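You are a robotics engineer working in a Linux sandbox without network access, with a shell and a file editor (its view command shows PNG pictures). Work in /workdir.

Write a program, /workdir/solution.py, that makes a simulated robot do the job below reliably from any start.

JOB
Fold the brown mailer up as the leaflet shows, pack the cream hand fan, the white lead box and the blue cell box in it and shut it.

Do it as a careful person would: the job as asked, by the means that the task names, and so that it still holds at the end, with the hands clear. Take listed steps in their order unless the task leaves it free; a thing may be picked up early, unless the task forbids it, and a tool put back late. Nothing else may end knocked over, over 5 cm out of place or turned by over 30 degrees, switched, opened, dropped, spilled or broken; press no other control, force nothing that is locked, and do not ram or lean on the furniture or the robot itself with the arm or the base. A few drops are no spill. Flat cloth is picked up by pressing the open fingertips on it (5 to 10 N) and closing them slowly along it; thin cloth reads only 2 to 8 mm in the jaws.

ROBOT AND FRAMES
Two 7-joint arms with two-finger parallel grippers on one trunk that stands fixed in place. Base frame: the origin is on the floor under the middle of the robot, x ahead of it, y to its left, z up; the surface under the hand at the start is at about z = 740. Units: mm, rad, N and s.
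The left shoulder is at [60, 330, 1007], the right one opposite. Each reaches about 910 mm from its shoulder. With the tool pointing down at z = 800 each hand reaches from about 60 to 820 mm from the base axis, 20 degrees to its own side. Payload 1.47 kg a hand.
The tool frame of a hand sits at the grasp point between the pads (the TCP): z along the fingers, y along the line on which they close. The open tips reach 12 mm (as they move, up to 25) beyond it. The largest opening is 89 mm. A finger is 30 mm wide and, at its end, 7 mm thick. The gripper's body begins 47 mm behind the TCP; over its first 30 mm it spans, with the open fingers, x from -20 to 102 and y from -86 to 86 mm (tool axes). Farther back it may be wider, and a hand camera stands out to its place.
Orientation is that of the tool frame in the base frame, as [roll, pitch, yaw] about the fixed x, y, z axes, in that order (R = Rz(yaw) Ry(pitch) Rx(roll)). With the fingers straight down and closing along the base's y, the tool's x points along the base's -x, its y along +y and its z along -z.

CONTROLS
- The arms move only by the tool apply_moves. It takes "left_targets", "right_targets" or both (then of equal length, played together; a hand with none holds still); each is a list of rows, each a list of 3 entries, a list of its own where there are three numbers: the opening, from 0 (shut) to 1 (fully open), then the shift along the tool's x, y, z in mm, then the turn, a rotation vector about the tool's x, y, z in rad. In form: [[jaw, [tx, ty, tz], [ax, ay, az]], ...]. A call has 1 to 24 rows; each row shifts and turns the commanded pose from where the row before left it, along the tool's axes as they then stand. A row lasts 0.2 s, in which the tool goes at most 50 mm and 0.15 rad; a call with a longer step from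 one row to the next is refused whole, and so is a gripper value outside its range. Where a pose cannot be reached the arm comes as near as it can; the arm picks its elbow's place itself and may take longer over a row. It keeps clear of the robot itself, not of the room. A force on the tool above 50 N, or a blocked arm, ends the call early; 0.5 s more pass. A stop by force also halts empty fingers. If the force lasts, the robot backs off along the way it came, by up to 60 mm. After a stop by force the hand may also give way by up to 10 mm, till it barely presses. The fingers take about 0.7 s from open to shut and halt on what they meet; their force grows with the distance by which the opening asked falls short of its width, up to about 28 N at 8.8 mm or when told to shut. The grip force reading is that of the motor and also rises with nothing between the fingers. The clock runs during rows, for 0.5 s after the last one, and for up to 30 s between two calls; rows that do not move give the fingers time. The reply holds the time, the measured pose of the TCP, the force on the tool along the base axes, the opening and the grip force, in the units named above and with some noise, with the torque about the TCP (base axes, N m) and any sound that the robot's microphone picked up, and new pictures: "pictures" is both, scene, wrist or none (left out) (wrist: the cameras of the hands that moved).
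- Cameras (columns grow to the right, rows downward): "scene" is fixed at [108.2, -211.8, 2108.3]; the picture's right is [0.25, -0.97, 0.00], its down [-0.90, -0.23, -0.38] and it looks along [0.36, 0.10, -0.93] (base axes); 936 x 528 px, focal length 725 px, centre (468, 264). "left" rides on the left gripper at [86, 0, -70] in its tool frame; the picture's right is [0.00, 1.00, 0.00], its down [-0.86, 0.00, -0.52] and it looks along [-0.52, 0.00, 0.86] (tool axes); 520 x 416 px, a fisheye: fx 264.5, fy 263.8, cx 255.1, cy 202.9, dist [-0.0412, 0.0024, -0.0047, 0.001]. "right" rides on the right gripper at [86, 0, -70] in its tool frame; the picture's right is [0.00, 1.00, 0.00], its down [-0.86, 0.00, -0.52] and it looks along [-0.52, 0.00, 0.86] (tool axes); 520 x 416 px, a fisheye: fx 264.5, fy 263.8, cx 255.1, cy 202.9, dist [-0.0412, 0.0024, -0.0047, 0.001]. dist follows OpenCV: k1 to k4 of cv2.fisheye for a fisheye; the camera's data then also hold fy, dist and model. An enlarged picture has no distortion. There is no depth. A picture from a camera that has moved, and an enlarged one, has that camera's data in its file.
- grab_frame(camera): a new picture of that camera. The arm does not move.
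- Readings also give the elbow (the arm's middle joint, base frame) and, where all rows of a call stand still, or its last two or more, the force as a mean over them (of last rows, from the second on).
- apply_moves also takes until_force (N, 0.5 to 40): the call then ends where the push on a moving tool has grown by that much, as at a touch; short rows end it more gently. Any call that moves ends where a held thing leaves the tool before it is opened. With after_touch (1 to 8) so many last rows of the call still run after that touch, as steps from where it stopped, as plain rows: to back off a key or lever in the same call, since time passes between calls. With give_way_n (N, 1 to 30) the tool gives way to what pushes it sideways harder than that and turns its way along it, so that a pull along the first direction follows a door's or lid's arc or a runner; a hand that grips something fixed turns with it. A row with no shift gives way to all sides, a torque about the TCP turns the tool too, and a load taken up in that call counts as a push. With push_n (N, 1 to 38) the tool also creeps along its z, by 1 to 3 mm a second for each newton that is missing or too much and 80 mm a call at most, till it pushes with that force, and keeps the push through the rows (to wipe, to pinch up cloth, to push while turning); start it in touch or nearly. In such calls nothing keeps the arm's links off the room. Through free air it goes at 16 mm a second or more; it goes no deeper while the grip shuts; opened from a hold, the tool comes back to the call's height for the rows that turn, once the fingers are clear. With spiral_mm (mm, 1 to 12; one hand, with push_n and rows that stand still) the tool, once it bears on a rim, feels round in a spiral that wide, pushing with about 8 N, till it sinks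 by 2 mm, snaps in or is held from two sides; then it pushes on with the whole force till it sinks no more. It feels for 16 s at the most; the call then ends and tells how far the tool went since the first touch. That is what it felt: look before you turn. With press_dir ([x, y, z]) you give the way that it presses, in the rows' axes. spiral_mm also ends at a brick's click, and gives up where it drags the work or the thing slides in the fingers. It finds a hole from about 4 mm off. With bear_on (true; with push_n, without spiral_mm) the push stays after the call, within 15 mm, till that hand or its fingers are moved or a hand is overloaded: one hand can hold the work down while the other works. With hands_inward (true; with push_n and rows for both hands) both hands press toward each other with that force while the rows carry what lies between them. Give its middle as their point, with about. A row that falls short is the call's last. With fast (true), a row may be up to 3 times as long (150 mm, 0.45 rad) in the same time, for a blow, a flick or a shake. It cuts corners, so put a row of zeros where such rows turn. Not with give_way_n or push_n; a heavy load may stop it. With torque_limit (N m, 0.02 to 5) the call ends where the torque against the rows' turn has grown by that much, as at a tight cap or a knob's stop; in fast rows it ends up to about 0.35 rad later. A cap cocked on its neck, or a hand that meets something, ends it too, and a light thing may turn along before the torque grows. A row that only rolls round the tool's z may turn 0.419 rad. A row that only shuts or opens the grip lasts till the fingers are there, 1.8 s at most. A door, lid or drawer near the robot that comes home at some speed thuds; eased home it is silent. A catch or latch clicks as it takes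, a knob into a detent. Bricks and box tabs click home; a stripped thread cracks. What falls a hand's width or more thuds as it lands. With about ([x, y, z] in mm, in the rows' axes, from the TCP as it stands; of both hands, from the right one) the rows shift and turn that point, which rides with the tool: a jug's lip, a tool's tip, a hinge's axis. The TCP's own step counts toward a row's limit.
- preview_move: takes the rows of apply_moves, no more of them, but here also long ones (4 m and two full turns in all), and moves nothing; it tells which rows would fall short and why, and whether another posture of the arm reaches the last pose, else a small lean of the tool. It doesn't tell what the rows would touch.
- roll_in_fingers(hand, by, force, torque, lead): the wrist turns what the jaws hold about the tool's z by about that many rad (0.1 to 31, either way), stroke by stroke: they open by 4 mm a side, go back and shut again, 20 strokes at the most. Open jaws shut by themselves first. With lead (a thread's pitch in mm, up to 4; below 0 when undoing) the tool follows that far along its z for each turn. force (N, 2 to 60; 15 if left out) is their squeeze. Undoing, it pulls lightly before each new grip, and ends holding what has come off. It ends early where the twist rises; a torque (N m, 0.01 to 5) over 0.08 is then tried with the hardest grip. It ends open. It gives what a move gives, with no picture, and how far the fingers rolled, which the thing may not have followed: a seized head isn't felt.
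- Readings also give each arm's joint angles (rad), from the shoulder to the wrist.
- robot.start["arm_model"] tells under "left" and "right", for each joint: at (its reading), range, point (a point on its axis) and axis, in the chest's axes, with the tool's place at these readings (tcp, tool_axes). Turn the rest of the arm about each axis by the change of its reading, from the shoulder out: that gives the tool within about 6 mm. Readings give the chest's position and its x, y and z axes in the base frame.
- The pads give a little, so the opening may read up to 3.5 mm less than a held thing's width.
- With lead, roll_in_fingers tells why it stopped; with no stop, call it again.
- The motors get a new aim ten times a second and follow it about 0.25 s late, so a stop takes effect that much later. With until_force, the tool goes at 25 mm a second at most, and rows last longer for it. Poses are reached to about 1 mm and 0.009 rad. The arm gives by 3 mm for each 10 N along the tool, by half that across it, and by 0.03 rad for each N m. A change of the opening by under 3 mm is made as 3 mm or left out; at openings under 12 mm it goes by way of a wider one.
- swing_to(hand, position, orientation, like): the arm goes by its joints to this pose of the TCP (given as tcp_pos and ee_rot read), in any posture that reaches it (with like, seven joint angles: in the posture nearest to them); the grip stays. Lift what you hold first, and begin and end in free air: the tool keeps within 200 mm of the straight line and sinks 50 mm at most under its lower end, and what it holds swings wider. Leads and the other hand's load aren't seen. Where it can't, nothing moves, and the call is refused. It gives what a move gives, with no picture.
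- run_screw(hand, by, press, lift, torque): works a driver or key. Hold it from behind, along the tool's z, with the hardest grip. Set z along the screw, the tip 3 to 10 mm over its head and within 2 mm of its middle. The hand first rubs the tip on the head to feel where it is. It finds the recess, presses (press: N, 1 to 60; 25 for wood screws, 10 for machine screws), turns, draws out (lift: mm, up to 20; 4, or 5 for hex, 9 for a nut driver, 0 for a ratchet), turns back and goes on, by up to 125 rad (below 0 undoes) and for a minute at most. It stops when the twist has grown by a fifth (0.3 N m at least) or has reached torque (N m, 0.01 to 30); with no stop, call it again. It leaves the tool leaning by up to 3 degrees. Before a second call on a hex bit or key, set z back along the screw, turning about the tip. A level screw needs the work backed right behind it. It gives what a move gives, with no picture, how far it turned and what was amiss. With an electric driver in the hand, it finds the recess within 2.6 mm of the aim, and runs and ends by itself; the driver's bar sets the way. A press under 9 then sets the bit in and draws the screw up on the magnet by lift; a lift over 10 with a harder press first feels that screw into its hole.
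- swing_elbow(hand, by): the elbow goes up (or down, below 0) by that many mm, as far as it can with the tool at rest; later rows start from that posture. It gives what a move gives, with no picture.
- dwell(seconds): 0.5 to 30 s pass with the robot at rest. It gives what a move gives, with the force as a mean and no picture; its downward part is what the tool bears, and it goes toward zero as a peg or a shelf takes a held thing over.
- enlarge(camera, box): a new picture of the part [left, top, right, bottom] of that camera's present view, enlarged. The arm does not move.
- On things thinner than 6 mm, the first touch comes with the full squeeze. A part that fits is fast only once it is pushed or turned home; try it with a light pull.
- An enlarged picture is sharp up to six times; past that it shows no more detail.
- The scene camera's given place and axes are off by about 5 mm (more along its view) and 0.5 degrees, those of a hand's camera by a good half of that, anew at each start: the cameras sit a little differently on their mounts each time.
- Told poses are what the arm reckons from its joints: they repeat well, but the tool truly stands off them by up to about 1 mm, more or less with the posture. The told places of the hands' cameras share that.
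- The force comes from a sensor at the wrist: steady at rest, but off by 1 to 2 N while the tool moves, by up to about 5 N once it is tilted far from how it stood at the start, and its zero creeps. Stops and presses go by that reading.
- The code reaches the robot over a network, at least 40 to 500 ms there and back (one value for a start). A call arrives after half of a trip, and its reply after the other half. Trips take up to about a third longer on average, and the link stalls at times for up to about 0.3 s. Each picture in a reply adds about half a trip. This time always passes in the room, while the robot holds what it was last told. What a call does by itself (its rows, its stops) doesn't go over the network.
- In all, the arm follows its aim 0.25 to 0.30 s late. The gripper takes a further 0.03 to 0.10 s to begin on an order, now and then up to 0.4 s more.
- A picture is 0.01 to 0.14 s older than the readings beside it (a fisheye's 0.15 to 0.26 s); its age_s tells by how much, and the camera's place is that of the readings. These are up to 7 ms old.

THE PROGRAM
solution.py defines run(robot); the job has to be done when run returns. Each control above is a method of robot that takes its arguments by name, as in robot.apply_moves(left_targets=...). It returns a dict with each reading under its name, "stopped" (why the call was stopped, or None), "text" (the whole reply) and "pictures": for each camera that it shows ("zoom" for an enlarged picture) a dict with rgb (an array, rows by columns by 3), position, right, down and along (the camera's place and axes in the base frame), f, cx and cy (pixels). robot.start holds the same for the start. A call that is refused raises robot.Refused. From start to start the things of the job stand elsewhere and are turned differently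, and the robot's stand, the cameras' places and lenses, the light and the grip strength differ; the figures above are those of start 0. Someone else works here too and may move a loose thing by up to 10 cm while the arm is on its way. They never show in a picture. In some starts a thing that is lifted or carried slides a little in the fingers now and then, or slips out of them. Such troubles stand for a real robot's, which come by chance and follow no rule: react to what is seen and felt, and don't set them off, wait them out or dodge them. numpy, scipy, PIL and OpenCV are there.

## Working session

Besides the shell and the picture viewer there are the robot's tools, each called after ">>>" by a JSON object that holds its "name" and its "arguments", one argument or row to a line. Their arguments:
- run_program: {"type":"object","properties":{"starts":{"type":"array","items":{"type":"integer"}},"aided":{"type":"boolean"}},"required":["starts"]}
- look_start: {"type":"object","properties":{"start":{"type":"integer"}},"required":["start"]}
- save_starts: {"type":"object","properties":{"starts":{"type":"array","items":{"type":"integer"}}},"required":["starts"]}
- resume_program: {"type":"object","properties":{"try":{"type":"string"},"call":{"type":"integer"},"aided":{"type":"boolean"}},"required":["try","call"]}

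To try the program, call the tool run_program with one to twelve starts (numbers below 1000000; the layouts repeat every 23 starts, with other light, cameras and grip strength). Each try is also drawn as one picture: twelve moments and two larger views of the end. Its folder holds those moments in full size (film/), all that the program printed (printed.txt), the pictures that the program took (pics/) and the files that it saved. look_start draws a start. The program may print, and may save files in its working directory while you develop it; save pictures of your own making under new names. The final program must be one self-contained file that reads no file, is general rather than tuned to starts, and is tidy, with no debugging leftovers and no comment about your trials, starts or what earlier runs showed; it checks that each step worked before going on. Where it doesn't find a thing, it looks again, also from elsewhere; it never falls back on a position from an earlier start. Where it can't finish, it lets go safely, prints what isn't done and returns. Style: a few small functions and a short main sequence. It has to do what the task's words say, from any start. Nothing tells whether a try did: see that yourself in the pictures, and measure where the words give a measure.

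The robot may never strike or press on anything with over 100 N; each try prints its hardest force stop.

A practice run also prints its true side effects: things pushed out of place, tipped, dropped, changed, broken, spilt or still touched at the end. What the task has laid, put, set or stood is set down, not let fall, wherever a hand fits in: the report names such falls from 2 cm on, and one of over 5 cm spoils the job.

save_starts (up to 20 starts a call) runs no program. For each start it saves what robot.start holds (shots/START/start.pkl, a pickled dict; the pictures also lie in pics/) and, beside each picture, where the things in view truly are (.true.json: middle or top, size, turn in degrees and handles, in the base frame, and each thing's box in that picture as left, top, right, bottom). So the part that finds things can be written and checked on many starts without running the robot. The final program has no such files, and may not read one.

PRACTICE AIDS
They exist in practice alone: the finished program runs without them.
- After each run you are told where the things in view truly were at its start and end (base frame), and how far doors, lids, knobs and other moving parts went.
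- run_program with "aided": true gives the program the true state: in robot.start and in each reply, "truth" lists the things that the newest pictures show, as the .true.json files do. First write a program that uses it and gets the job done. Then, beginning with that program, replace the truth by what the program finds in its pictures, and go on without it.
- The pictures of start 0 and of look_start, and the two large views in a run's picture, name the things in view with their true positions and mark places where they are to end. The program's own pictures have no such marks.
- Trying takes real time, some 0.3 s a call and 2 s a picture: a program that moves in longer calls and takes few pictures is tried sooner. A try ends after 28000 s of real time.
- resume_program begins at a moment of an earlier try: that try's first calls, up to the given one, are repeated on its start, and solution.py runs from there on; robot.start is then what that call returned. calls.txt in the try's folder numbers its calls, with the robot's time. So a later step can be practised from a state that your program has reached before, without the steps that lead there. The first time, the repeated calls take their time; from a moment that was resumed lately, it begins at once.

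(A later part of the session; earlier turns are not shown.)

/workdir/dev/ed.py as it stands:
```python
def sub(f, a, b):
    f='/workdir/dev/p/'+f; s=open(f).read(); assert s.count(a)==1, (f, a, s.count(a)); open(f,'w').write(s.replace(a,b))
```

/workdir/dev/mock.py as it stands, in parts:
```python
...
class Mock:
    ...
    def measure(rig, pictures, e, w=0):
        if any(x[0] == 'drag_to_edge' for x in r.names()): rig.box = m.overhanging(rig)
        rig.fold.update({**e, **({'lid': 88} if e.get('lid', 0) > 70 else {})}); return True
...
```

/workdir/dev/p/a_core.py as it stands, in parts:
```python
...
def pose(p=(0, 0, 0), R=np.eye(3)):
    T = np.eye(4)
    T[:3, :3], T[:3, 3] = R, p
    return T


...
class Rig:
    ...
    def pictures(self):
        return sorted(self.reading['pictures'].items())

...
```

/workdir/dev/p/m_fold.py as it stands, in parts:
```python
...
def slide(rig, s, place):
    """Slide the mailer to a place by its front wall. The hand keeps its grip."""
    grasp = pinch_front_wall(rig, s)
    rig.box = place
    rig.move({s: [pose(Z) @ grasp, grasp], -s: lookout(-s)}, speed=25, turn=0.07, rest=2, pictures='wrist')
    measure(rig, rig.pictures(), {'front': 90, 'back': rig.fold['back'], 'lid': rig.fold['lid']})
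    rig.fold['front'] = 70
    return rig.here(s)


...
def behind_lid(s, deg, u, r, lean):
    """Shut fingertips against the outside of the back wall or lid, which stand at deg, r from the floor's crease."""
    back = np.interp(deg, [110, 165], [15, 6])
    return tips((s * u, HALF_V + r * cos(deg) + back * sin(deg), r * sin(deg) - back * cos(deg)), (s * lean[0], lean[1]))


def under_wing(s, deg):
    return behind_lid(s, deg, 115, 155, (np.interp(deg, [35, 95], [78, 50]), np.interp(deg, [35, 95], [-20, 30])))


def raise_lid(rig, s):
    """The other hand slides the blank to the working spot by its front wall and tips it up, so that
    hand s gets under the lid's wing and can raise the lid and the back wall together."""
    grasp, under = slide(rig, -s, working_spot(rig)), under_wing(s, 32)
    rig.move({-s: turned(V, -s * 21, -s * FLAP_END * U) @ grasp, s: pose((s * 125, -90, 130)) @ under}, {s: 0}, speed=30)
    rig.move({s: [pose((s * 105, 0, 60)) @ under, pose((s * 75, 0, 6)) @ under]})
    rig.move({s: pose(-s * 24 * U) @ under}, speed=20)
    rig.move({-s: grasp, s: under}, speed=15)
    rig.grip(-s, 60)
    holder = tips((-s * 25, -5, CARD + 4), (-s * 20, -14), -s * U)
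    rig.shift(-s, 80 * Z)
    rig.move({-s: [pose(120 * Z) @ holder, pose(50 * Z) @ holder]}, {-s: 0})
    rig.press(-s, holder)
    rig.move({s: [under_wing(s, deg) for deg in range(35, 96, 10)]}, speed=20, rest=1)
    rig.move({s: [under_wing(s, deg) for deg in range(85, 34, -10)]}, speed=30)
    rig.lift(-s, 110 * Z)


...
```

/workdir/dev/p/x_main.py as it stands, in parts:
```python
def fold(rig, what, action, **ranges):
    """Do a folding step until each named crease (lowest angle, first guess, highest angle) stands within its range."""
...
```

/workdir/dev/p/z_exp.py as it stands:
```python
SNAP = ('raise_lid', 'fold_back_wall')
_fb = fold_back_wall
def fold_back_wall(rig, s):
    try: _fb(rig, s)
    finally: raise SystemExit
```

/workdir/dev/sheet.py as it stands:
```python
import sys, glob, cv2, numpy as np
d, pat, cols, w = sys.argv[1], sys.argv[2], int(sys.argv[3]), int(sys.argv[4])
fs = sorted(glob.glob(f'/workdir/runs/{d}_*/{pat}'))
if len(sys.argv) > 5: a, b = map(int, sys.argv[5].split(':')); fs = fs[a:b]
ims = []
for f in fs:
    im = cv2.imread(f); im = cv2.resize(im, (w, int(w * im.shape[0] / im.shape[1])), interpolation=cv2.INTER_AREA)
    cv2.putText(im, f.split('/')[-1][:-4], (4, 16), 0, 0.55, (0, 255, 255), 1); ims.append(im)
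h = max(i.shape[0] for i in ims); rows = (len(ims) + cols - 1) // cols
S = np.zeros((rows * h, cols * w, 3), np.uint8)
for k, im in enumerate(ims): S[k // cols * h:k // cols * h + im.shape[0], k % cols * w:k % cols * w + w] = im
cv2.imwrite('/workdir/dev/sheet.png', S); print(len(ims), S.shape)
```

```bash
cd /workdir; tail -40 runs/077_start30/log.txt | cut -c1-130
```

```text
85 t187 raise_lid:780 r[ 93 217  68] F[3 2 0] g0
   snap d=[-18.    0.5   1.4] t21 fw=84 lfe=-4 liw=3 low=3 lwt=3 rfe=-4
86 t189 raise_lid:781 l[-59 -75  43] F[-3 -1  4] g3 r[117 216  68] F[ 2  1 -1] g0
   snap d=[-5.   1.6  2.4] t16 fw=106 lfe=-4 rlw=6
87 t192 raise_lid:782 l[-60 -75  47] F[0 0 0] g60
   snap d=[-5.   0.6  1.4] t11 fw=75 lfe=-4 low=3 rlw=4
88 t193 raise_lid:784 l[-60 -78 126] F[ 1  1 -1] g60
   snap d=[-6.   1.6  0.4] t12 fw=73 lfe=-4 rlw=4
89 t194 raise_lid:785 l[-24  -4  58] F[0 0 0] g0
   snap d=[-6.   0.6  1.4] t12 fw=73 lfe=-4 rlw=4
90 t196 raise_lid:786 l[-24  -2  16] F[-1  2 10] g0
   snap d=[-6.   5.6  2.4] t7 bw=14 fw=73 l=6 rlw=14
91 t198 raise_lid:786 l[-24  -1  12] F[ 0  4 10] g0
   snap d=[-6.   6.6  2.4] t3 bw=22 fw=73 l=7 rlw=14
92 t199 raise_lid:786 l[-24  -1   7] F[-2 -2 14] g0
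   snap d=[-6.   6.6  2.4] t0 bw=28 fw=73 l=7 rlw=14
93 t203 raise_lid:787 r[115  79 155] F[0 1 0] g0
   snap d=[-7.   8.6  3.4] t0 bw=96 fw=73 l=7 rlw=5
94 t205 raise_lid:788 r[116 212  75] F[ 0  1 -1] g0
   snap d=[-7.   8.6  3.4] t0 bw=41 fw=73 rfe=-4
95 t207 raise_lid:789 l[-24  -3 110] F[0 0 0] g0
   snap d=[-8.   7.6  3.4] t0 bw=40 fw=73
96 t210 fold_back_wall:796 l[-166  -11   30] F[0 0 0] g0
   snap d=[-8.   6.6  3.4] t0 bw=40 fw=73
97 t211 fold_back_wall:797 l[-166  -10   14] F[0 0 0] g0
   snap d=[-8.   6.6  3.4] t0 bw=40 fw=73
98 t213 fold_back_wall:797 l[-166  -11    8] F[-1 -7 19] g0
   snap d=[-8.   6.6  3.4] t0 bw=40 fw=73
99 t214 fold_back_wall:797 l[-165  -11    8] F[ 0 -4 20] g0
   snap d=[-8.   6.6  3.4] t0 bw=40 fw=73
100 t220 fold_back_wall:800 r[-40  77  56] F[0 2 1] g0
   snap d=[-8.   6.6  3.4] t0 bw=109 fw=73
101 t225 fold_back_wall:801 r[-38  40  37] F[ 8  8 30] g0
   snap d=[-9.   3.6  2.4] t0 bw=148 fw=73 lbe=-24 rbe=-24
102 t233 fold_back_wall:802 l[-166  -11    8] F[-1 -4 20] g0 r[-38  33  24] F[ 4  7 12] g0
   snap d=[-9.   3.6  2.4] t0 bw=161 fw=67 lbe=-75 rbe=-75
103 t237 fold_back_wall:803 r[231 118 102] F[1 0 0] g0
   snap d=[-9.   3.6  2.4] t0 bw=99 lbe=-40 rbe=-40
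104 t238 fold_back_wall:804 l[-196  -11  112] F[0 0 0] g0
   snap d=[-9.   3.6  2.4] t0 lbe=-40 rbe=-40
```

```bash
cd /workdir; ls runs/077_start30/pics | head -12 | tr '\n' ' '; tail -46 runs/077_start30/log.txt | head -7 | cut -c1-130; python3 dev/sheet.py 077 "pics/*zoom.png" 2 900 1:5
```

```text
107_left.json 107_left.png 107_right.json 107_right.png 110_zoom.json 110_zoom.png 112_zoom.json 112_zoom.png 114_zoom.json 114_zoom.png 116_zoom.json 116_zoom.png 82 t166 slide:748 l[-59 -76  43] F[ 0 -1  3] g3 r[244 -45 310] F[0 1 0] g89
LOOK [450.4  -1.  -90.4] moved [-0.2  0.4 -0.3] miss 0.006 seen 0.85 f=89 b=2 l=-2 | true d=[-1.   0.6  0.4] t0 fw=90 lfe=-4 rfe=-
83 t184 raise_lid:778 l[-87 -77 111] F[0 0 0] g3 r[240 126 199] F[0 1 0] g0
   snap d=[-15.   -0.5  -0.6] t22 fw=83 lfe=-4 liw=3 low=3 lwt=3
84 t186 raise_lid:779 r[190 216  75] F[0 1 0] g0
   snap d=[-16.   -0.5  -0.6] t21 fw=83 lfe=-4 liw=3 low=3 lwt=3 rfe=-4
85 t187 raise_lid:780 r[ 93 217  68] F[3 2 0] g0
4 (1014, 1800, 3)
```

View /workdir/dev/sheet.png

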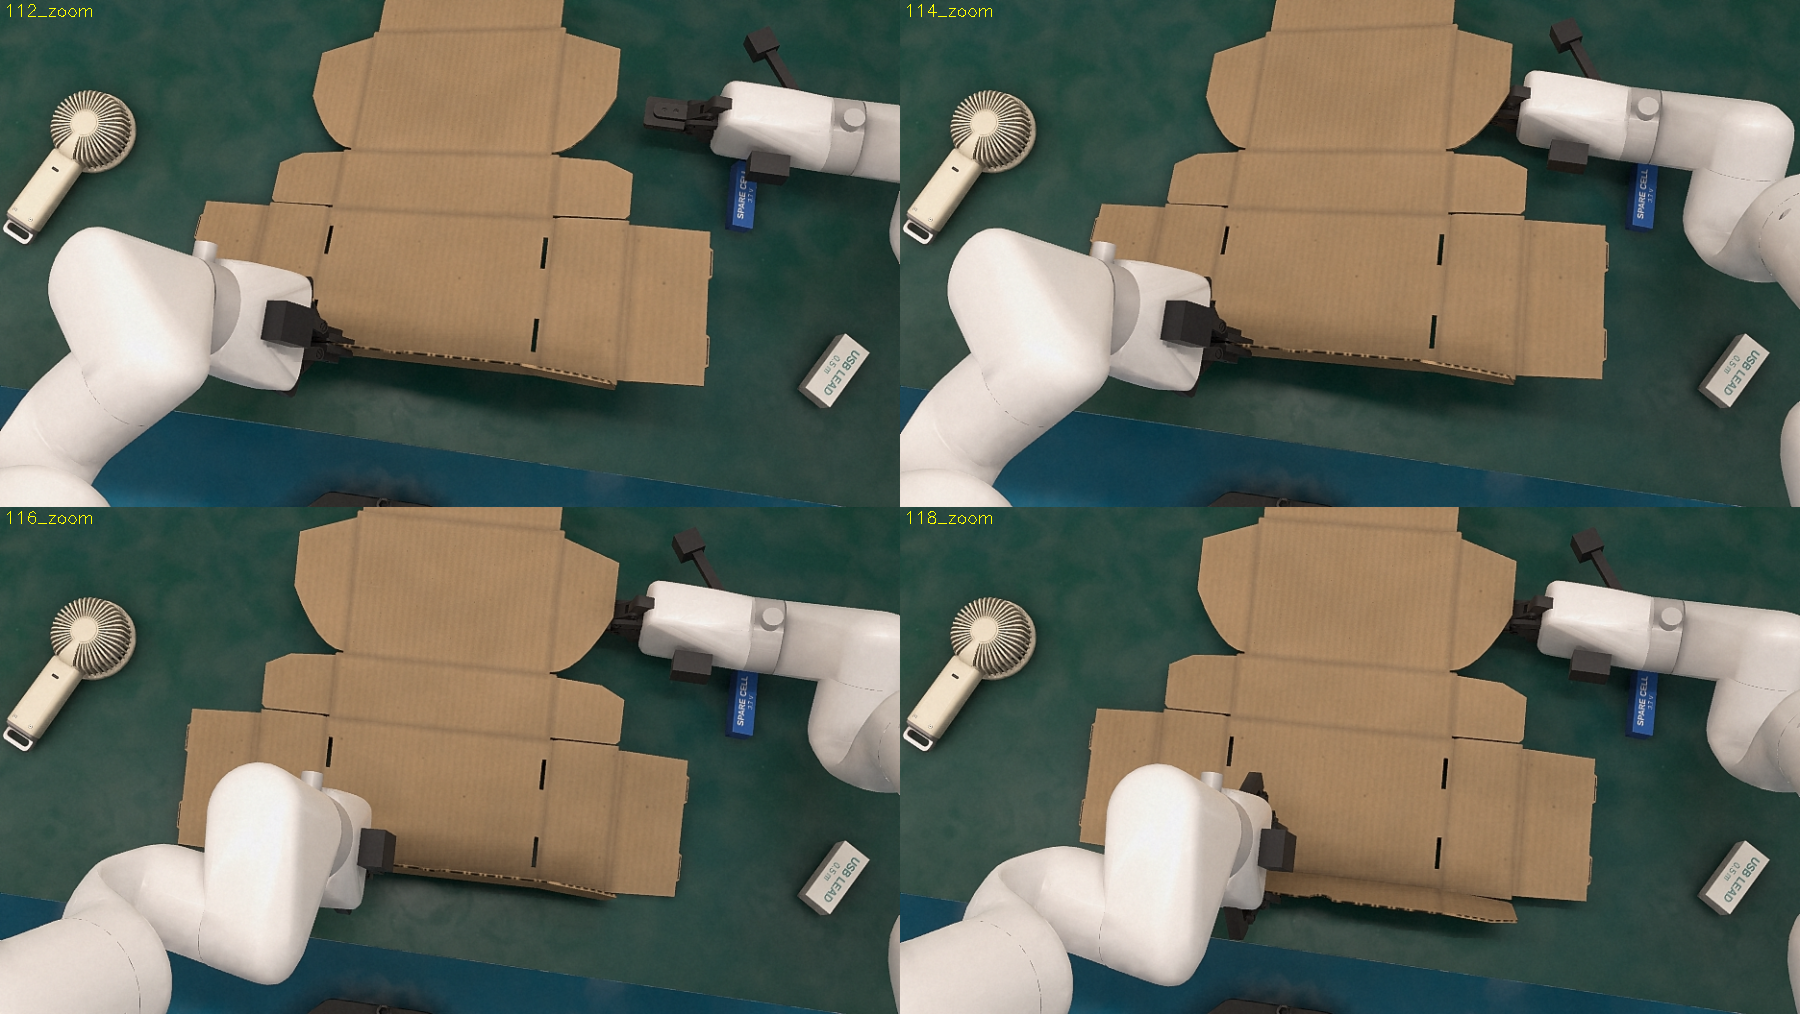

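```bash
cd /workdir; python3 - <<'EOF'
import sys; sys.path.insert(0,'dev')
from ed import sub
sub('m_fold.py', "behind_lid(s, deg, 115, 155,", "behind_lid(s, deg, 123, 155,")
sub('m_fold.py', "pose((s * 125, -90, 130)) @ under}", "pose((s * 117, -90, 130)) @ under}")
sub('m_fold.py', "[pose((s * 105, 0, 60)) @ under, pose((s * 75, 0, 6)) @ under]", "[pose((s * 97, 0, 60)) @ under, pose((s * 67, 0, 6)) @ under]")
sub('m_fold.py', "pose(-s * 24 * U) @ under", "pose(-s * 16 * U) @ under")
EOF
dev/rp 071_start30 82
```

```text
REPLAY = ('071_start30', 82)
```

>>> {"name": "resume_program", "arguments": {
  "try": "071_start30",
  "call": 82,
  "aided": true
}}

```text
start 30: the program ran to its end; ended at 238 s after 44 calls; force stops 0; side effects: none; picture: runs/078_start30/film.png
truly, at the start (base frame, mm): brown mailer middle [495.0, 70.0, 741.0], turned -87.0 degrees; cream hand fan middle [539.0, 416.0, 761.0], turned -115.0 degrees; brown mailer inside top [499.0, 70.0, 743.0], turned -87.0 degrees; white lead box middle [433.0, -248.0, 750.0], turned 146.0 degrees; blue cell box middle [538.0, -222.0, 751.0], turned -4.0 degrees; brown mailer left front ear middle [377.0, 213.0, 741.0], turned to -0.0 degrees (shut 90.0, open 0.0); brown mailer left outer wall middle [486.0, 222.0, 741.0], turned to 0.0 degrees (shut 90.0, open 0.0); brown mailer left wall top middle [484.0, 260.0, 741.0], turned to 0.0 degrees (shut 90.0, open 0.0); brown mailer left inner wall middle [482.0, 296.0, 741.0], turned to 0.0 degrees (shut 90.0, open 0.0); brown mailer front wall middle [385.0, 64.0, 741.0], turned to 0.0 degrees (shut 90.0, open 0.0); brown mailer right inner wall middle [508.0, -156.0, 741.0], turned to 0.0 degrees (shut 90.0, open 0.0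); brown mailer right front ear middle [395.0, -86.0, 741.0], turned to -0.0 degrees (shut 90.0, open 0.0); brown mailer right wall top middle [506.0, -119.0, 741.0], turned to 0.0 degrees (shut 90.0, open 0.0); brown mailer right outer wall middle [504.0, -82.0, 741.0], turned to 0.0 degrees (shut 90.0, open 0.0); brown mailer left back ear middle [595.0, 226.0, 741.0], turned to 0.0 degrees (shut 90.0, open 0.0); brown mailer back wall middle [606.0, 77.0, 741.0], turned to -0.0 degrees (shut 90.0, open 0.0)
truly, at the end (base frame, mm): brown mailer middle [452.0, 5.0, 741.0], turned -89.0 degrees; cream hand fan middle [539.0, 416.0, 761.0], turned -115.0 degrees; brown mailer inside top [456.0, 5.0, 743.0], turned -89.0 degrees; white lead box middle [433.0, -419.0, 750.0], turned 146.0 degrees; blue cell box middle [608.0, -320.0, 751.0], turned -4.0 degrees; brown mailer left lid wing middle [505.0, 138.0, 885.0], turned to 1.2 degrees (shut 90.0, open 0.0); brown mailer left inner wall middle [449.0, 231.0, 743.0], turned to 1.1 degrees (shut 90.0, open 0.0); brown mailer left wall top middle [449.0, 194.0, 742.0], turned to 1.1 degrees (shut 90.0, open 0.0); brown mailer right lid wing middle [509.0, -127.0, 885.0], turned to 1.2 degrees (shut 90.0, open 0.0); brown mailer right back ear middle [548.0, -136.0, 777.0], turned to -39.3 degrees (shut 90.0, open 0.0); brown mailer left outer wall middle [450.0, 157.0, 741.0], turned to -0.0 degrees (shut 90.0, open 0.0); brown mailer left front ear middle [359.0, 153.0, 771.0], turned to -2.4 degrees (shut 90.0, open 0.0); brown mailer left back ear middle [544.0, 148.0, 777.0], turned to -39.3 degrees (shut 90.0, open 0.0); brown mailer right inner wall middle [456.0, -222.0, 742.0], turned to 0.0 degrees (shut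 90.0, open 0.0); brown mailer right wall top middle [455.0, -185.0, 742.0], turned to 0.0 degrees (shut 90.0, open 0.0); brown mailer right outer wall middle [454.0, -148.0, 742.0], turned to 0.0 degrees (shut 90.0, open 0.0)
truly, parts that move: brown mailer left front ear turns from 90 (shut) to 0 (open) degrees: -0 at the start, -4.2 to -0 on the way, -2.4 at the end; brown mailer left outer wall turns from 90 (shut) to 0 (open) degrees: 0 at the start, -0.1 to 3.4 on the way, -0 at the end; brown mailer left wall top turns from 90 (shut) to 0 (open) degrees: 0 at the start, 0 to 3.6 on the way, 1.1 at the end; brown mailer left inner wall turns from 90 (shut) to 0 (open) degrees: 0 at the start, 0 to 3.2 on the way, 1.1 at the end; brown mailer front wall turns from 90 (shut) to 0 (open) degrees: 0 at the start, 0 to 104.9 on the way, 67.1 at the end; brown mailer right inner wall turns from 90 (shut) to 0 (open) degrees: 0 at the start, 0 to 0 on the way, 0 at the end; brown mailer right front ear turns from 90 (shut) to 0 (open) degrees: -0 at the start, -4.2 to -0 on the way, -4.2 at the end; brown mailer right wall top turns from 90 (shut) to 0 (open) degrees: 0 at the start, 0 to 0 on the way, 0 at the end
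['== raise the back wall'] 176s real
```

```bash
cd /workdir; tail -40 runs/078_start30/log.txt | cut -c1-130
```

```text
85 t187 raise_lid:780 r[108 216  69] F[0 1 0] g0
   snap d=[-14.9  -1.5  -0.6] t22 fw=83 lfe=-4 liw=3 low=3 lwt=4 rfe=-4
86 t189 raise_lid:781 l[-58 -75  43] F[-3 -1  6] g3 r[125 217  68] F[ 2  2 -1] g0
   snap d=[-2.  -0.4  0.4] t16 fw=105 lfe=-4 rlw=5
87 t191 raise_lid:782 l[-59 -76  47] F[0 0 0] g60
   snap d=[-2.9 -1.4 -0.6] t11 fw=75 lfe=-4 rlw=4
88 t193 raise_lid:784 l[-60 -78 125] F[0 0 0] g60
   snap d=[-2.9 -1.4 -0.6] t11 fw=73 lfe=-4 rlw=4
89 t194 raise_lid:785 l[-24  -4  58] F[0 0 0] g0
   snap d=[-3.9 -2.4 -0.6] t11 fw=73 lfe=-4 rlw=4
90 t196 raise_lid:786 l[-23  -2  16] F[0 2 9] g0
   snap d=[-3.   2.6  1.4] t7 bw=14 fw=73 l=6 rlw=14
91 t198 raise_lid:786 l[-24  -2  10] F[0 2 9] g0
   snap d=[-3.   3.6  1.4] t2 bw=23 fw=73 l=8 rlw=14
92 t199 raise_lid:786 l[-24  -2   8] F[-1 -2 16] g0
   snap d=[-3.   3.6  1.4] t0 bw=26 fw=73 l=8 rlw=14
93 t203 raise_lid:787 r[124  78 155] F[0 2 0] g0
   snap d=[-4.   4.6  2.4] t0 bw=93 fw=73 l=8 rlw=5
94 t205 raise_lid:788 r[124 212  76] F[ 1  1 -1] g0
   snap d=[-4.   4.6  2.4] t0 bw=39 fw=73
95 t207 raise_lid:789 l[-23  -4 110] F[0 0 0] g0
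   snap d=[-5.   3.6  2.4] t0 bw=39 fw=73
96 t209 fold_back_wall:796 l[-167  -11   30] F[0 1 0] g0
   snap d=[-5.   2.6  1.4] t0 bw=38 fw=73
97 t210 fold_back_wall:797 l[-166  -10   14] F[0 1 0] g0
   snap d=[-5.   2.6  1.4] t0 bw=38 fw=73
98 t212 fold_back_wall:797 l[-166  -11    9] F[-1 -5 18] g0
   snap d=[-5.   2.6  1.4] t0 bw=38 fw=73
99 t214 fold_back_wall:797 l[-166  -11    9] F[ 0 -5 21] g0
   snap d=[-5.   2.6  1.4] t0 bw=38 fw=73
100 t219 fold_back_wall:800 r[-39  78  56] F[0 2 2] g0
   snap d=[-5.   2.6  1.4] t0 bw=106 fw=73
101 t225 fold_back_wall:801 r[-38  40  37] F[ 6 10 28] g0
   snap d=[-5.   1.6  1.4] t0 bw=148 fw=73 lbe=-23 rbe=-23
102 t232 fold_back_wall:802 l[-166  -10    9] F[ 0 -4 20] g0 r[-38  33  24] F[ 3  8 11] g0
   snap d=[-5.   1.6  1.4] t0 bw=161 fw=67 lbe=-75 rbe=-75
103 t236 fold_back_wall:803 r[230 118 102] F[0 0 0] g0
   snap d=[-5.   1.6  1.4] t0 bw=98 lbe=-39 rbe=-39
104 t238 fold_back_wall:804 l[-196  -12  111] F[0 0 0] g0
   snap d=[-6.   1.6  1.4] t0 lbe=-39 rbe=-39
```

```bash
cd /workdir; rm dev/p/z_exp.py; python3 - <<'EOF'
import sys; sys.path.insert(0,'dev')
from ed import sub
sub('m_fold.py', """    measure(rig, rig.pictures(), {'front': 90, 'back': rig.fold['back'], 'lid': rig.fold['lid']})
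    rig.fold['front'] = 70""", """    rig.fold['front'] = 90
    measure(rig, rig.pictures(), {name: rig.fold[name] for name in ('back', 'lid')})
    rig.fold['front'] = 70""")
EOF
dev/rp
```

```text
REPLAY = None
```

>>> {"name": "run_program", "arguments": {
  "starts": [47,52,53,59,62],
  "aided": true
}}

```text
start 47: the program ran to its end; ended at 575 s after 255 calls; force stops 0; side effects: none; picture: runs/079_start47/film.png
truly, at the start (base frame, mm): brown mailer middle [350.0, 66.0, 741.0], turned -97.0 degrees; cream hand fan middle [414.0, 423.0, 761.0], turned -58.0 degrees; brown mailer inside top [354.0, 66.0, 743.0], turned -97.0 degrees; white lead box middle [612.0, -282.0, 750.0], turned -119.0 degrees; blue cell box middle [356.0, -295.0, 751.0], turned -147.0 degrees; brown mailer right back ear middle [440.0, -96.0, 741.0], turned to 0.0 degrees (shut 90.0, open 0.0); brown mailer right inner wall middle [322.0, -159.0, 741.0], turned to 0.0 degrees (shut 90.0, open 0.0); brown mailer right wall top middle [326.0, -122.0, 741.0], turned to 0.0 degrees (shut 90.0, open 0.0); brown mailer right outer wall middle [331.0, -85.0, 741.0], turned to 0.0 degrees (shut 90.0, open 0.0); brown mailer right lid wing middle [553.0, -93.0, 741.0], turned to 0.0 degrees (shut 90.0, open 0.0); brown mailer left back ear middle [476.0, 201.0, 741.0], turned to 0.0 degrees (shut 90.0, open 0.0); brown mailer left outer wall middle [368.0, 217.0, 741.0], turned to 0.0 degrees (shut 90.0, open 0.0); brown mailer back wall middle [459.0, 52.0, 741.0], turned to -0.0 degrees (shut 90.0, open 0.0); brown mailer left wall top middle [373.0, 254.0, 741.0], turned to 0.0 degrees (shut 90.0, open 0.0); brown mailer left inner wall middle [377.0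, 291.0, 741.0], turned to 0.0 degrees (shut 90.0, open 0.0); brown mailer left lid wing middle [586.0, 171.0, 741.0], turned to 0.0 degrees (shut 90.0, open 0.0)
truly, at the end (base frame, mm): brown mailer middle [461.0, -3.0, 741.0], turned -91.0 degrees; cream hand fan middle [416.0, 462.0, 761.0], turned -58.0 degrees; brown mailer inside top [465.0, -3.0, 743.0], turned -91.0 degrees; white lead box middle [559.0, -339.0, 750.0], turned -119.0 degrees; blue cell box middle [356.0, -333.0, 751.0], turned -147.0 degrees; brown mailer left lid wing middle [550.0, 128.0, 886.0], turned to 1.2 degrees (shut 90.0, open 0.0); brown mailer right lid wing middle [545.0, -138.0, 886.0], turned to 1.0 degrees (shut 90.0, open 0.0); brown mailer tuck flap middle [555.0, -5.0, 989.0], turned to 0.0 degrees (shut 90.0, open 0.0); brown mailer right front ear middle [403.0, -133.0, 781.0], turned to 63.0 degrees (shut 90.0, open 0.0); brown mailer left front ear middle [411.0, 119.0, 782.0], turned to 80.3 degrees (shut 90.0, open 0.0); brown mailer right inner wall middle [456.0, -224.0, 761.0], turned to -0.5 degrees (shut 90.0, open 0.0); brown mailer left inner wall middle [465.0, 224.0, 744.0], turned to 1.0 degrees (shut 90.0, open 0.0); brown mailer lid middle [548.0, -5.0, 884.0], turned to -0.5 degrees (shut 90.0, open 0.0); brown mailer left back ear middle [507.0, 116.0, 776.0], turned to 81.6 degrees (shut 90.0, open 0.0); brown mailer left wall top middle [465.0, 187.0, 742.0], turned to 0.9 degrees (shut 90.0, open 0.0); brown mailer right wall top middle [457.0, -192.0, 743.0], turned to 29.8 degrees (shut 90.0, open 0.0)
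truly, parts that move: brown mailer right back ear turns from 90 (shut) to 0 (open) degrees: 0 at the start, -76.5 to 164.5 on the way, 84.5 at the end; brown mailer right inner wall turns from 90 (shut) to 0 (open) degrees: 0 at the start, -0.8 to 12.2 on the way, -0.5 at the end; brown mailer right wall top turns from 90 (shut) to 0 (open) degrees: 0 at the start, -0.1 to 59.8 on the way, 29.8 at the end; brown mailer right outer wall turns from 90 (shut) to 0 (open) degrees: 0 at the start, -0.1 to 8.3 on the way, 0 at the end; brown mailer right lid wing turns from 90 (shut) to 0 (open) degrees: 0 at the start, 0 to 12.9 on the way, 1 at the end; brown mailer left back ear turns from 90 (shut) to 0 (open) degrees: 0 at the start, -76.5 to 157.7 on the way, 81.6 at the end; brown mailer left outer wall turns from 90 (shut) to 0 (open) degrees: 0 at the start, -0.1 to 7 on the way, 0.6 at the end; brown mailer back wall turns from 90 (shut) to 0 (open) degrees: -0 at the start, -0 to 161.7 on the way, 86.2 at the end
Not done: could not fold the right side
['== fold the right side'] 764s real

start 52: the program ran to its end; ended at 519 s after 215 calls; force stops 0; side effects: none; picture: runs/079_start52/film.png
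truly, at the start (base frame, mm): brown mailer middle [530.0, -21.0, 741.0], turned -84.0 degrees; cream hand fan middle [668.0, 297.0, 761.0], turned -102.0 degrees; brown mailer inside top [534.0, -20.0, 743.0], turned -84.0 degrees; white lead box middle [662.0, -371.0, 750.0], turned 111.0 degrees; blue cell box middle [692.0, -220.0, 751.0], turned -122.0 degrees; brown mailer left front ear middle [407.0, 118.0, 741.0], turned to -0.0 degrees (shut 90.0, open 0.0); brown mailer left wall top middle [511.0, 168.0, 741.0], turned to 0.0 degrees (shut 90.0, open 0.0); brown mailer left outer wall middle [515.0, 131.0, 741.0], turned to 0.0 degrees (shut 90.0, open 0.0); brown mailer left inner wall middle [508.0, 205.0, 741.0], turned to 0.0 degrees (shut 90.0, open 0.0); brown mailer right front ear middle [436.0, -181.0, 741.0], turned to -0.0 degrees (shut 90.0, open 0.0); brown mailer right wall top middle [549.0, -210.0, 741.0], turned to 0.0 degrees (shut 90.0, open 0.0); brown mailer right outer wall middle [545.0, -172.0, 741.0], turned to 0.0 degrees (shut 90.0, open 0.0); brown mailer right inner wall middle [552.0, -246.0, 741.0], turned to 0.0 degrees (shut 90.0, open 0.0); brown mailer front wall middle [420.0, -32.0, 741.0], turned to 0.0 degrees (shut 90.0, open 0.0); brown mailer left back ear middle [624.0, 139.0, 741.0], turned to 0.0 degrees (shut 90.0, open 0.0); brown mailer back wall middle [640.0, -10.0, 741.0], turned to -0.0 degrees (shut 90.0, open 0.0)
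truly, at the end (base frame, mm): brown mailer middle [519.0, 10.0, 741.0], turned -91.0 degrees; cream hand fan middle [669.0, 357.0, 761.0], turned -102.0 degrees; brown mailer inside top [523.0, 10.0, 743.0], turned -91.0 degrees; white lead box middle [662.0, -371.0, 750.0], turned 111.0 degrees; blue cell box middle [560.0, -360.0, 751.0], turned -122.0 degrees; brown mailer left lid wing middle [608.0, 141.0, 886.0], turned to 1.2 degrees (shut 90.0, open 0.0); brown mailer right lid wing middle [605.0, -124.0, 886.0], turned to 1.0 degrees (shut 90.0, open 0.0); brown mailer tuck flap middle [615.0, 9.0, 989.0], turned to 0.0 degrees (shut 90.0, open 0.0); brown mailer right front ear middle [462.0, -120.0, 782.0], turned to 63.9 degrees (shut 90.0, open 0.0); brown mailer left front ear middle [469.0, 131.0, 782.0], turned to 80.4 degrees (shut 90.0, open 0.0); brown mailer right inner wall middle [516.0, -212.0, 761.0], turned to -0.8 degrees (shut 90.0, open 0.0); brown mailer left inner wall middle [523.0, 237.0, 744.0], turned to 1.1 degrees (shut 90.0, open 0.0); brown mailer right wall top middle [516.0, -179.0, 743.0], turned to 29.2 degrees (shut 90.0, open 0.0); brown mailer lid middle [607.0, 9.0, 884.0], turned to -0.2 degrees (shut 90.0, open 0.0); brown mailer left wall top middle [522.0, 200.0, 742.0], turned to 1.0 degrees (shut 90.0, open 0.0); brown mailer left back ear middle [565.0, 129.0, 777.0], turned to 81.9 degrees (shut 90.0, open 0.0)
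truly, parts that move: brown mailer left front ear turns from 90 (shut) to 0 (open) degrees: -0 at the start, -17.5 to 157.4 on the way, 80.4 at the end; brown mailer left wall top turns from 90 (shut) to 0 (open) degrees: 0 at the start, 0 to 1.7 on the way, 1 at the end; brown mailer left outer wall turns from 90 (shut) to 0 (open) degrees: 0 at the start, -0.1 to 7.1 on the way, 0.7 at the end; brown mailer left inner wall turns from 90 (shut) to 0 (open) degrees: 0 at the start, 0 to 1.1 on the way, 1.1 at the end; brown mailer right front ear turns from 90 (shut) to 0 (open) degrees: -0 at the start, -17.5 to 158.7 on the way, 63.9 at the end; brown mailer right wall top turns from 90 (shut) to 0 (open) degrees: 0 at the start, -0.1 to 52.3 on the way, 29.2 at the end; brown mailer right outer wall turns from 90 (shut) to 0 (open) degrees: 0 at the start, -0.2 to 9.7 on the way, 0.1 at the end; brown mailer right inner wall turns from 90 (shut) to 0 (open) degrees: 0 at the start, -0.8 to 12.8 on the way, -0.8 at the end
Trouble in trying to fold the right side: stopped in row 2 (left hand): the held thing left the tool; the commanded pose is now the measured one
Not done: could not fold the right side
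['== fold the right side'] 726s real

start 53: the program ran to its end; ended at 603 s after 285 calls; force stops 0; side effects: none; picture: runs/079_start53/film.png
truly, at the start (base frame, mm): brown mailer middle [495.0, 70.0, 741.0], turned -87.0 degrees; cream hand fan middle [539.0, 416.0, 761.0], turned -115.0 degrees; brown mailer inside top [499.0, 70.0, 743.0], turned -87.0 degrees; white lead box middle [433.0, -248.0, 750.0], turned 146.0 degrees; blue cell box middle [538.0, -222.0, 751.0], turned -4.0 degrees; brown mailer right inner wall middle [508.0, -156.0, 741.0], turned to 0.0 degrees (shut 90.0, open 0.0); brown mailer right front ear middle [395.0, -86.0, 741.0], turned to -0.0 degrees (shut 90.0, open 0.0); brown mailer right wall top middle [506.0, -119.0, 741.0], turned to 0.0 degrees (shut 90.0, open 0.0); brown mailer left front ear middle [377.0, 213.0, 741.0], turned to -0.0 degrees (shut 90.0, open 0.0); brown mailer left outer wall middle [486.0, 222.0, 741.0], turned to 0.0 degrees (shut 90.0, open 0.0); brown mailer right outer wall middle [504.0, -82.0, 741.0], turned to 0.0 degrees (shut 90.0, open 0.0); brown mailer left wall top middle [484.0, 260.0, 741.0], turned to 0.0 degrees (shut 90.0, open 0.0); brown mailer front wall middle [385.0, 64.0, 741.0], turned to 0.0 degrees (shut 90.0, open 0.0); brown mailer left inner wall middle [482.0, 296.0, 741.0], turned to 0.0 degrees (shut 90.0, open 0.0); brown mailer left back ear middle [595.0, 226.0, 741.0], turned to 0.0 degrees (shut 90.0, open 0.0); brown mailer right back ear middle [613.0, -73.0, 741.0], turned to 0.0 degrees (shut 90.0, open 0.0)
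truly, at the end (base frame, mm): brown mailer middle [458.0, 7.0, 741.0], turned -86.0 degrees; blue cell box middle [455.0, -46.0, 754.0], turned -67.0 degrees; brown mailer right wall top middle [465.0, -108.0, 810.0], turned to 86.7 degrees (shut 90.0, open 0.0); brown mailer left wall top middle [450.0, 122.0, 810.0], turned to 87.6 degrees (shut 90.0, open 0.0); brown mailer right lid wing middle [463.0, -97.0, 782.0], turned to 94.7 degrees (shut 90.0, open 0.0); brown mailer right outer wall middle [466.0, -111.0, 776.0], turned to 89.6 degrees (shut 90.0, open 0.0); brown mailer left outer wall middle [450.0, 126.0, 776.0], turned to 89.6 degrees (shut 90.0, open 0.0); brown mailer left lid wing middle [450.0, 111.0, 782.0], turned to 97.7 degrees (shut 90.0, open 0.0); brown mailer right inner wall middle [465.0, -104.0, 776.0], turned to 92.7 degrees (shut 90.0, open 0.0); brown mailer left inner wall middle [450.0, 119.0, 776.0], turned to 91.8 degrees (shut 90.0, open 0.0); brown mailer lid middle [458.0, 7.0, 808.0], turned to 90.1 degrees (shut 90.0, open 0.0); brown mailer tuck flap middle [384.0, 3.0, 776.0], turned to 89.5 degrees (shut 90.0, open 0.0); brown mailer front wall middle [381.0, 2.0, 775.0], turned to 89.2 degrees (shut 90.0, open 0.0); brown mailer back wall middle [534.0, 12.0, 776.0], turned to 90.9 degrees (shut 90.0, open 0.0)
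truly, parts that move: brown mailer right inner wall turns from 90 (shut) to 0 (open) degrees: 0 at the start, 0 to 107.7 on the way, 92.7 at the end; brown mailer right front ear turns from 90 (shut) to 0 (open) degrees: -0 at the start, -18.3 to 157.7 on the way, 89.6 at the end; brown mailer right wall top turns from 90 (shut) to 0 (open) degrees: 0 at the start, 0 to 98.8 on the way, 86.7 at the end; brown mailer left front ear turns from 90 (shut) to 0 (open) degrees: -0 at the start, -18.3 to 157.4 on the way, 89.6 at the end; brown mailer left outer wall turns from 90 (shut) to 0 (open) degrees: 0 at the start, -0.1 to 90.1 on the way, 89.6 at the end; brown mailer right outer wall turns from 90 (shut) to 0 (open) degrees: 0 at the start, -0.2 to 90.1 on the way, 89.6 at the end; brown mailer left wall top turns from 90 (shut) to 0 (open) degrees: 0 at the start, 0 to 99 on the way, 87.6 at the end; brown mailer front wall turns from 90 (shut) to 0 (open) degrees: 0 at the start, 0 to 143.6 on the way, 89.2 at the end
['== lead the tuck flap in'] 793s real

start 59: the program ran to its end; ended at 595 s after 277 calls; force stops 0; side effects: none; picture: runs/079_start59/film.png
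truly, at the start (base frame, mm): brown mailer middle [508.0, -62.0, 741.0], turned -86.0 degrees; cream hand fan middle [608.0, 305.0, 761.0], turned -69.0 degrees; brown mailer inside top [512.0, -62.0, 743.0], turned -86.0 degrees; white lead box middle [643.0, -390.0, 750.0], turned -64.0 degrees; blue cell box middle [718.0, -297.0, 751.0], turned -61.0 degrees; brown mailer left outer wall middle [497.0, 90.0, 741.0], turned to 0.0 degrees (shut 90.0, open 0.0); brown mailer left front ear middle [389.0, 79.0, 741.0], turned to -0.0 degrees (shut 90.0, open 0.0); brown mailer left wall top middle [495.0, 127.0, 741.0], turned to 0.0 degrees (shut 90.0, open 0.0); brown mailer left inner wall middle [492.0, 164.0, 741.0], turned to 0.0 degrees (shut 90.0, open 0.0); brown mailer right inner wall middle [524.0, -289.0, 741.0], turned to 0.0 degrees (shut 90.0, open 0.0); brown mailer right wall top middle [521.0, -252.0, 741.0], turned to 0.0 degrees (shut 90.0, open 0.0); brown mailer front wall middle [398.0, -70.0, 741.0], turned to 0.0 degrees (shut 90.0, open 0.0); brown mailer left back ear middle [606.0, 95.0, 741.0], turned to 0.0 degrees (shut 90.0, open 0.0); brown mailer right outer wall middle [519.0, -215.0, 741.0], turned to 0.0 degrees (shut 90.0, open 0.0); brown mailer right back ear middle [628.0, -204.0, 741.0], turned to 0.0 degrees (shut 90.0, open 0.0); brown mailer back wall middle [618.0, -55.0, 741.0], turned to -0.0 degrees (shut 90.0, open 0.0)
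truly, at the end (base frame, mm): brown mailer middle [501.0, 3.0, 741.0], turned -90.0 degrees; cream hand fan middle [504.0, 15.0, 764.0], turned 33.0 degrees; white lead box middle [449.0, -45.0, 753.0], turned -90.0 degrees; blue cell box middle [494.0, -50.0, 754.0], turned -72.0 degrees; brown mailer right wall top middle [502.0, -112.0, 810.0], turned to 85.7 degrees (shut 90.0, open 0.0); brown mailer left wall top middle [500.0, 118.0, 810.0], turned to 85.8 degrees (shut 90.0, open 0.0); brown mailer right lid wing middle [500.0, -103.0, 782.0], turned to 92.2 degrees (shut 90.0, open 0.0); brown mailer right outer wall middle [502.0, -116.0, 776.0], turned to 89.6 degrees (shut 90.0, open 0.0); brown mailer left outer wall middle [500.0, 122.0, 776.0], turned to 89.6 degrees (shut 90.0, open 0.0); brown mailer left lid wing middle [499.0, 106.0, 782.0], turned to 98.8 degrees (shut 90.0, open 0.0); brown mailer right inner wall middle [502.0, -108.0, 776.0], turned to 93.7 degrees (shut 90.0, open 0.0); brown mailer left inner wall middle [500.0, 114.0, 776.0], turned to 93.6 degrees (shut 90.0, open 0.0); brown mailer lid middle [501.0, 3.0, 808.0], turned to 90.2 degrees (shut 90.0, open 0.0); brown mailer tuck flap middle [427.0, 3.0, 776.0], turned to 89.4 degrees (shut 90.0, open 0.0); brown mailer front wall middle [424.0, 2.0, 775.0], turned to 89.2 degrees (shut 90.0, open 0.0); brown mailer back wall middle [577.0, 3.0, 776.0], turned to 91.0 degrees (shut 90.0, open 0.0)
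truly, parts that move: brown mailer left outer wall turns from 90 (shut) to 0 (open) degrees: 0 at the start, -0.1 to 90.1 on the way, 89.6 at the end; brown mailer left front ear turns from 90 (shut) to 0 (open) degrees: -0 at the start, -17.6 to 159.2 on the way, 89.6 at the end; brown mailer left wall top turns from 90 (shut) to 0 (open) degrees: 0 at the start, 0 to 99.1 on the way, 85.8 at the end; brown mailer left inner wall turns from 90 (shut) to 0 (open) degrees: 0 at the start, 0 to 107 on the way, 93.6 at the end; brown mailer right inner wall turns from 90 (shut) to 0 (open) degrees: 0 at the start, 0 to 108 on the way, 93.7 at the end; brown mailer right wall top turns from 90 (shut) to 0 (open) degrees: 0 at the start, 0 to 98.9 on the way, 85.7 at the end; brown mailer front wall turns from 90 (shut) to 0 (open) degrees: 0 at the start, 0 to 143.3 on the way, 89.2 at the end; brown mailer left back ear turns from 90 (shut) to 0 (open) degrees: 0 at the start, -73.5 to 157.3 on the way, 89.7 at the end
['== lead the tuck flap in'] 772s real

start 62: the program ran to its end; ended at 580 s after 246 calls; force stops 0; side effects: none; picture: runs/079_start62/film.png
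truly, at the start (base frame, mm): brown mailer middle [440.0, 95.0, 741.0], turned -102.0 degrees; cream hand fan middle [562.0, 361.0, 761.0], turned -107.0 degrees; brown mailer inside top [444.0, 94.0, 743.0], turned -102.0 degrees; white lead box middle [523.0, -210.0, 750.0], turned -137.0 degrees; blue cell box middle [418.0, -308.0, 751.0], turned -57.0 degrees; brown mailer right back ear middle [515.0, -75.0, 741.0], turned to 0.0 degrees (shut 90.0, open 0.0); brown mailer right inner wall middle [392.0, -126.0, 741.0], turned to 0.0 degrees (shut 90.0, open 0.0); brown mailer right wall top middle [399.0, -90.0, 741.0], turned to 0.0 degrees (shut 90.0, open 0.0); brown mailer right outer wall middle [407.0, -54.0, 741.0], turned to 0.0 degrees (shut 90.0, open 0.0); brown mailer right lid wing middle [628.0, -82.0, 741.0], turned to 0.0 degrees (shut 90.0, open 0.0); brown mailer right front ear middle [301.0, -28.0, 741.0], turned to -0.0 degrees (shut 90.0, open 0.0); brown mailer back wall middle [548.0, 72.0, 741.0], turned to -0.0 degrees (shut 90.0, open 0.0); brown mailer left outer wall middle [472.0, 244.0, 741.0], turned to 0.0 degrees (shut 90.0, open 0.0); brown mailer front wall middle [332.0, 119.0, 741.0], turned to 0.0 degrees (shut 90.0, open 0.0); brown mailer left front ear middle [365.0, 265.0, 741.0], turned to -0.0 degrees (shut 90.0, open 0.0); brown mailer left wall top middle [480.0, 281.0, 741.0], turned to 0.0 degrees (shut 90.0, open 0.0)
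truly, at the end (base frame, mm): brown mailer middle [468.0, 7.0, 741.0], turned -90.0 degrees; cream hand fan middle [593.0, 380.0, 761.0], turned -102.0 degrees; brown mailer inside top [472.0, 7.0, 743.0], turned -90.0 degrees; white lead box middle [533.0, -340.0, 750.0], turned -137.0 degrees; blue cell box middle [419.0, -337.0, 751.0], turned -63.0 degrees; brown mailer right lid wing middle [548.0, -126.0, 887.0], turned to 0.9 degrees (shut 90.0, open 0.0); brown mailer left lid wing middle [546.0, 140.0, 887.0], turned to 1.2 degrees (shut 90.0, open 0.0); brown mailer tuck flap middle [549.0, 7.0, 990.0], turned to -0.0 degrees (shut 90.0, open 0.0); brown mailer right wall top middle [469.0, -109.0, 810.0], turned to 88.2 degrees (shut 90.0, open 0.0); brown mailer left inner wall middle [467.0, 228.0, 762.0], turned to -0.4 degrees (shut 90.0, open 0.0); brown mailer left front ear middle [423.0, 136.0, 774.0], turned to 64.7 degrees (shut 90.0, open 0.0); brown mailer right outer wall middle [469.0, -112.0, 776.0], turned to 89.6 degrees (shut 90.0, open 0.0); brown mailer right inner wall middle [469.0, -105.0, 776.0], turned to 91.2 degrees (shut 90.0, open 0.0); brown mailer lid middle [547.0, 7.0, 884.0], turned to -0.1 degrees (shut 90.0, open 0.0); brown mailer left wall top middle [467.0, 196.0, 743.0], turned to 31.4 degrees (shut 90.0, open 0.0); brown mailer left back ear middle [510.0, 126.0, 775.0], turned to 83.1 degrees (shut 90.0, open 0.0)
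truly, parts that move: brown mailer right back ear turns from 90 (shut) to 0 (open) degrees: 0 at the start, -75.8 to 165 on the way, 89.6 at the end; brown mailer right inner wall turns from 90 (shut) to 0 (open) degrees: 0 at the start, 0 to 108.6 on the way, 91.2 at the end; brown mailer right wall top turns from 90 (shut) to 0 (open) degrees: 0 at the start, 0 to 98.9 on the way, 88.2 at the end; brown mailer right outer wall turns from 90 (shut) to 0 (open) degrees: 0 at the start, -0.1 to 90.1 on the way, 89.6 at the end; brown mailer right lid wing turns from 90 (shut) to 0 (open) degrees: 0 at the start, 0 to 13.2 on the way, 0.9 at the end; brown mailer right front ear turns from 90 (shut) to 0 (open) degrees: -0 at the start, -17.1 to 157.9 on the way, 89.6 at the end; brown mailer back wall turns from 90 (shut) to 0 (open) degrees: -0 at the start, -0 to 161.4 on the way, 89 at the end; brown mailer left outer wall turns from 90 (shut) to 0 (open) degrees: 0 at the start, -0.1 to 8.8 on the way, 0 at the end
Not done: could not fold the left side
['== fold the left side'] 782s real
```

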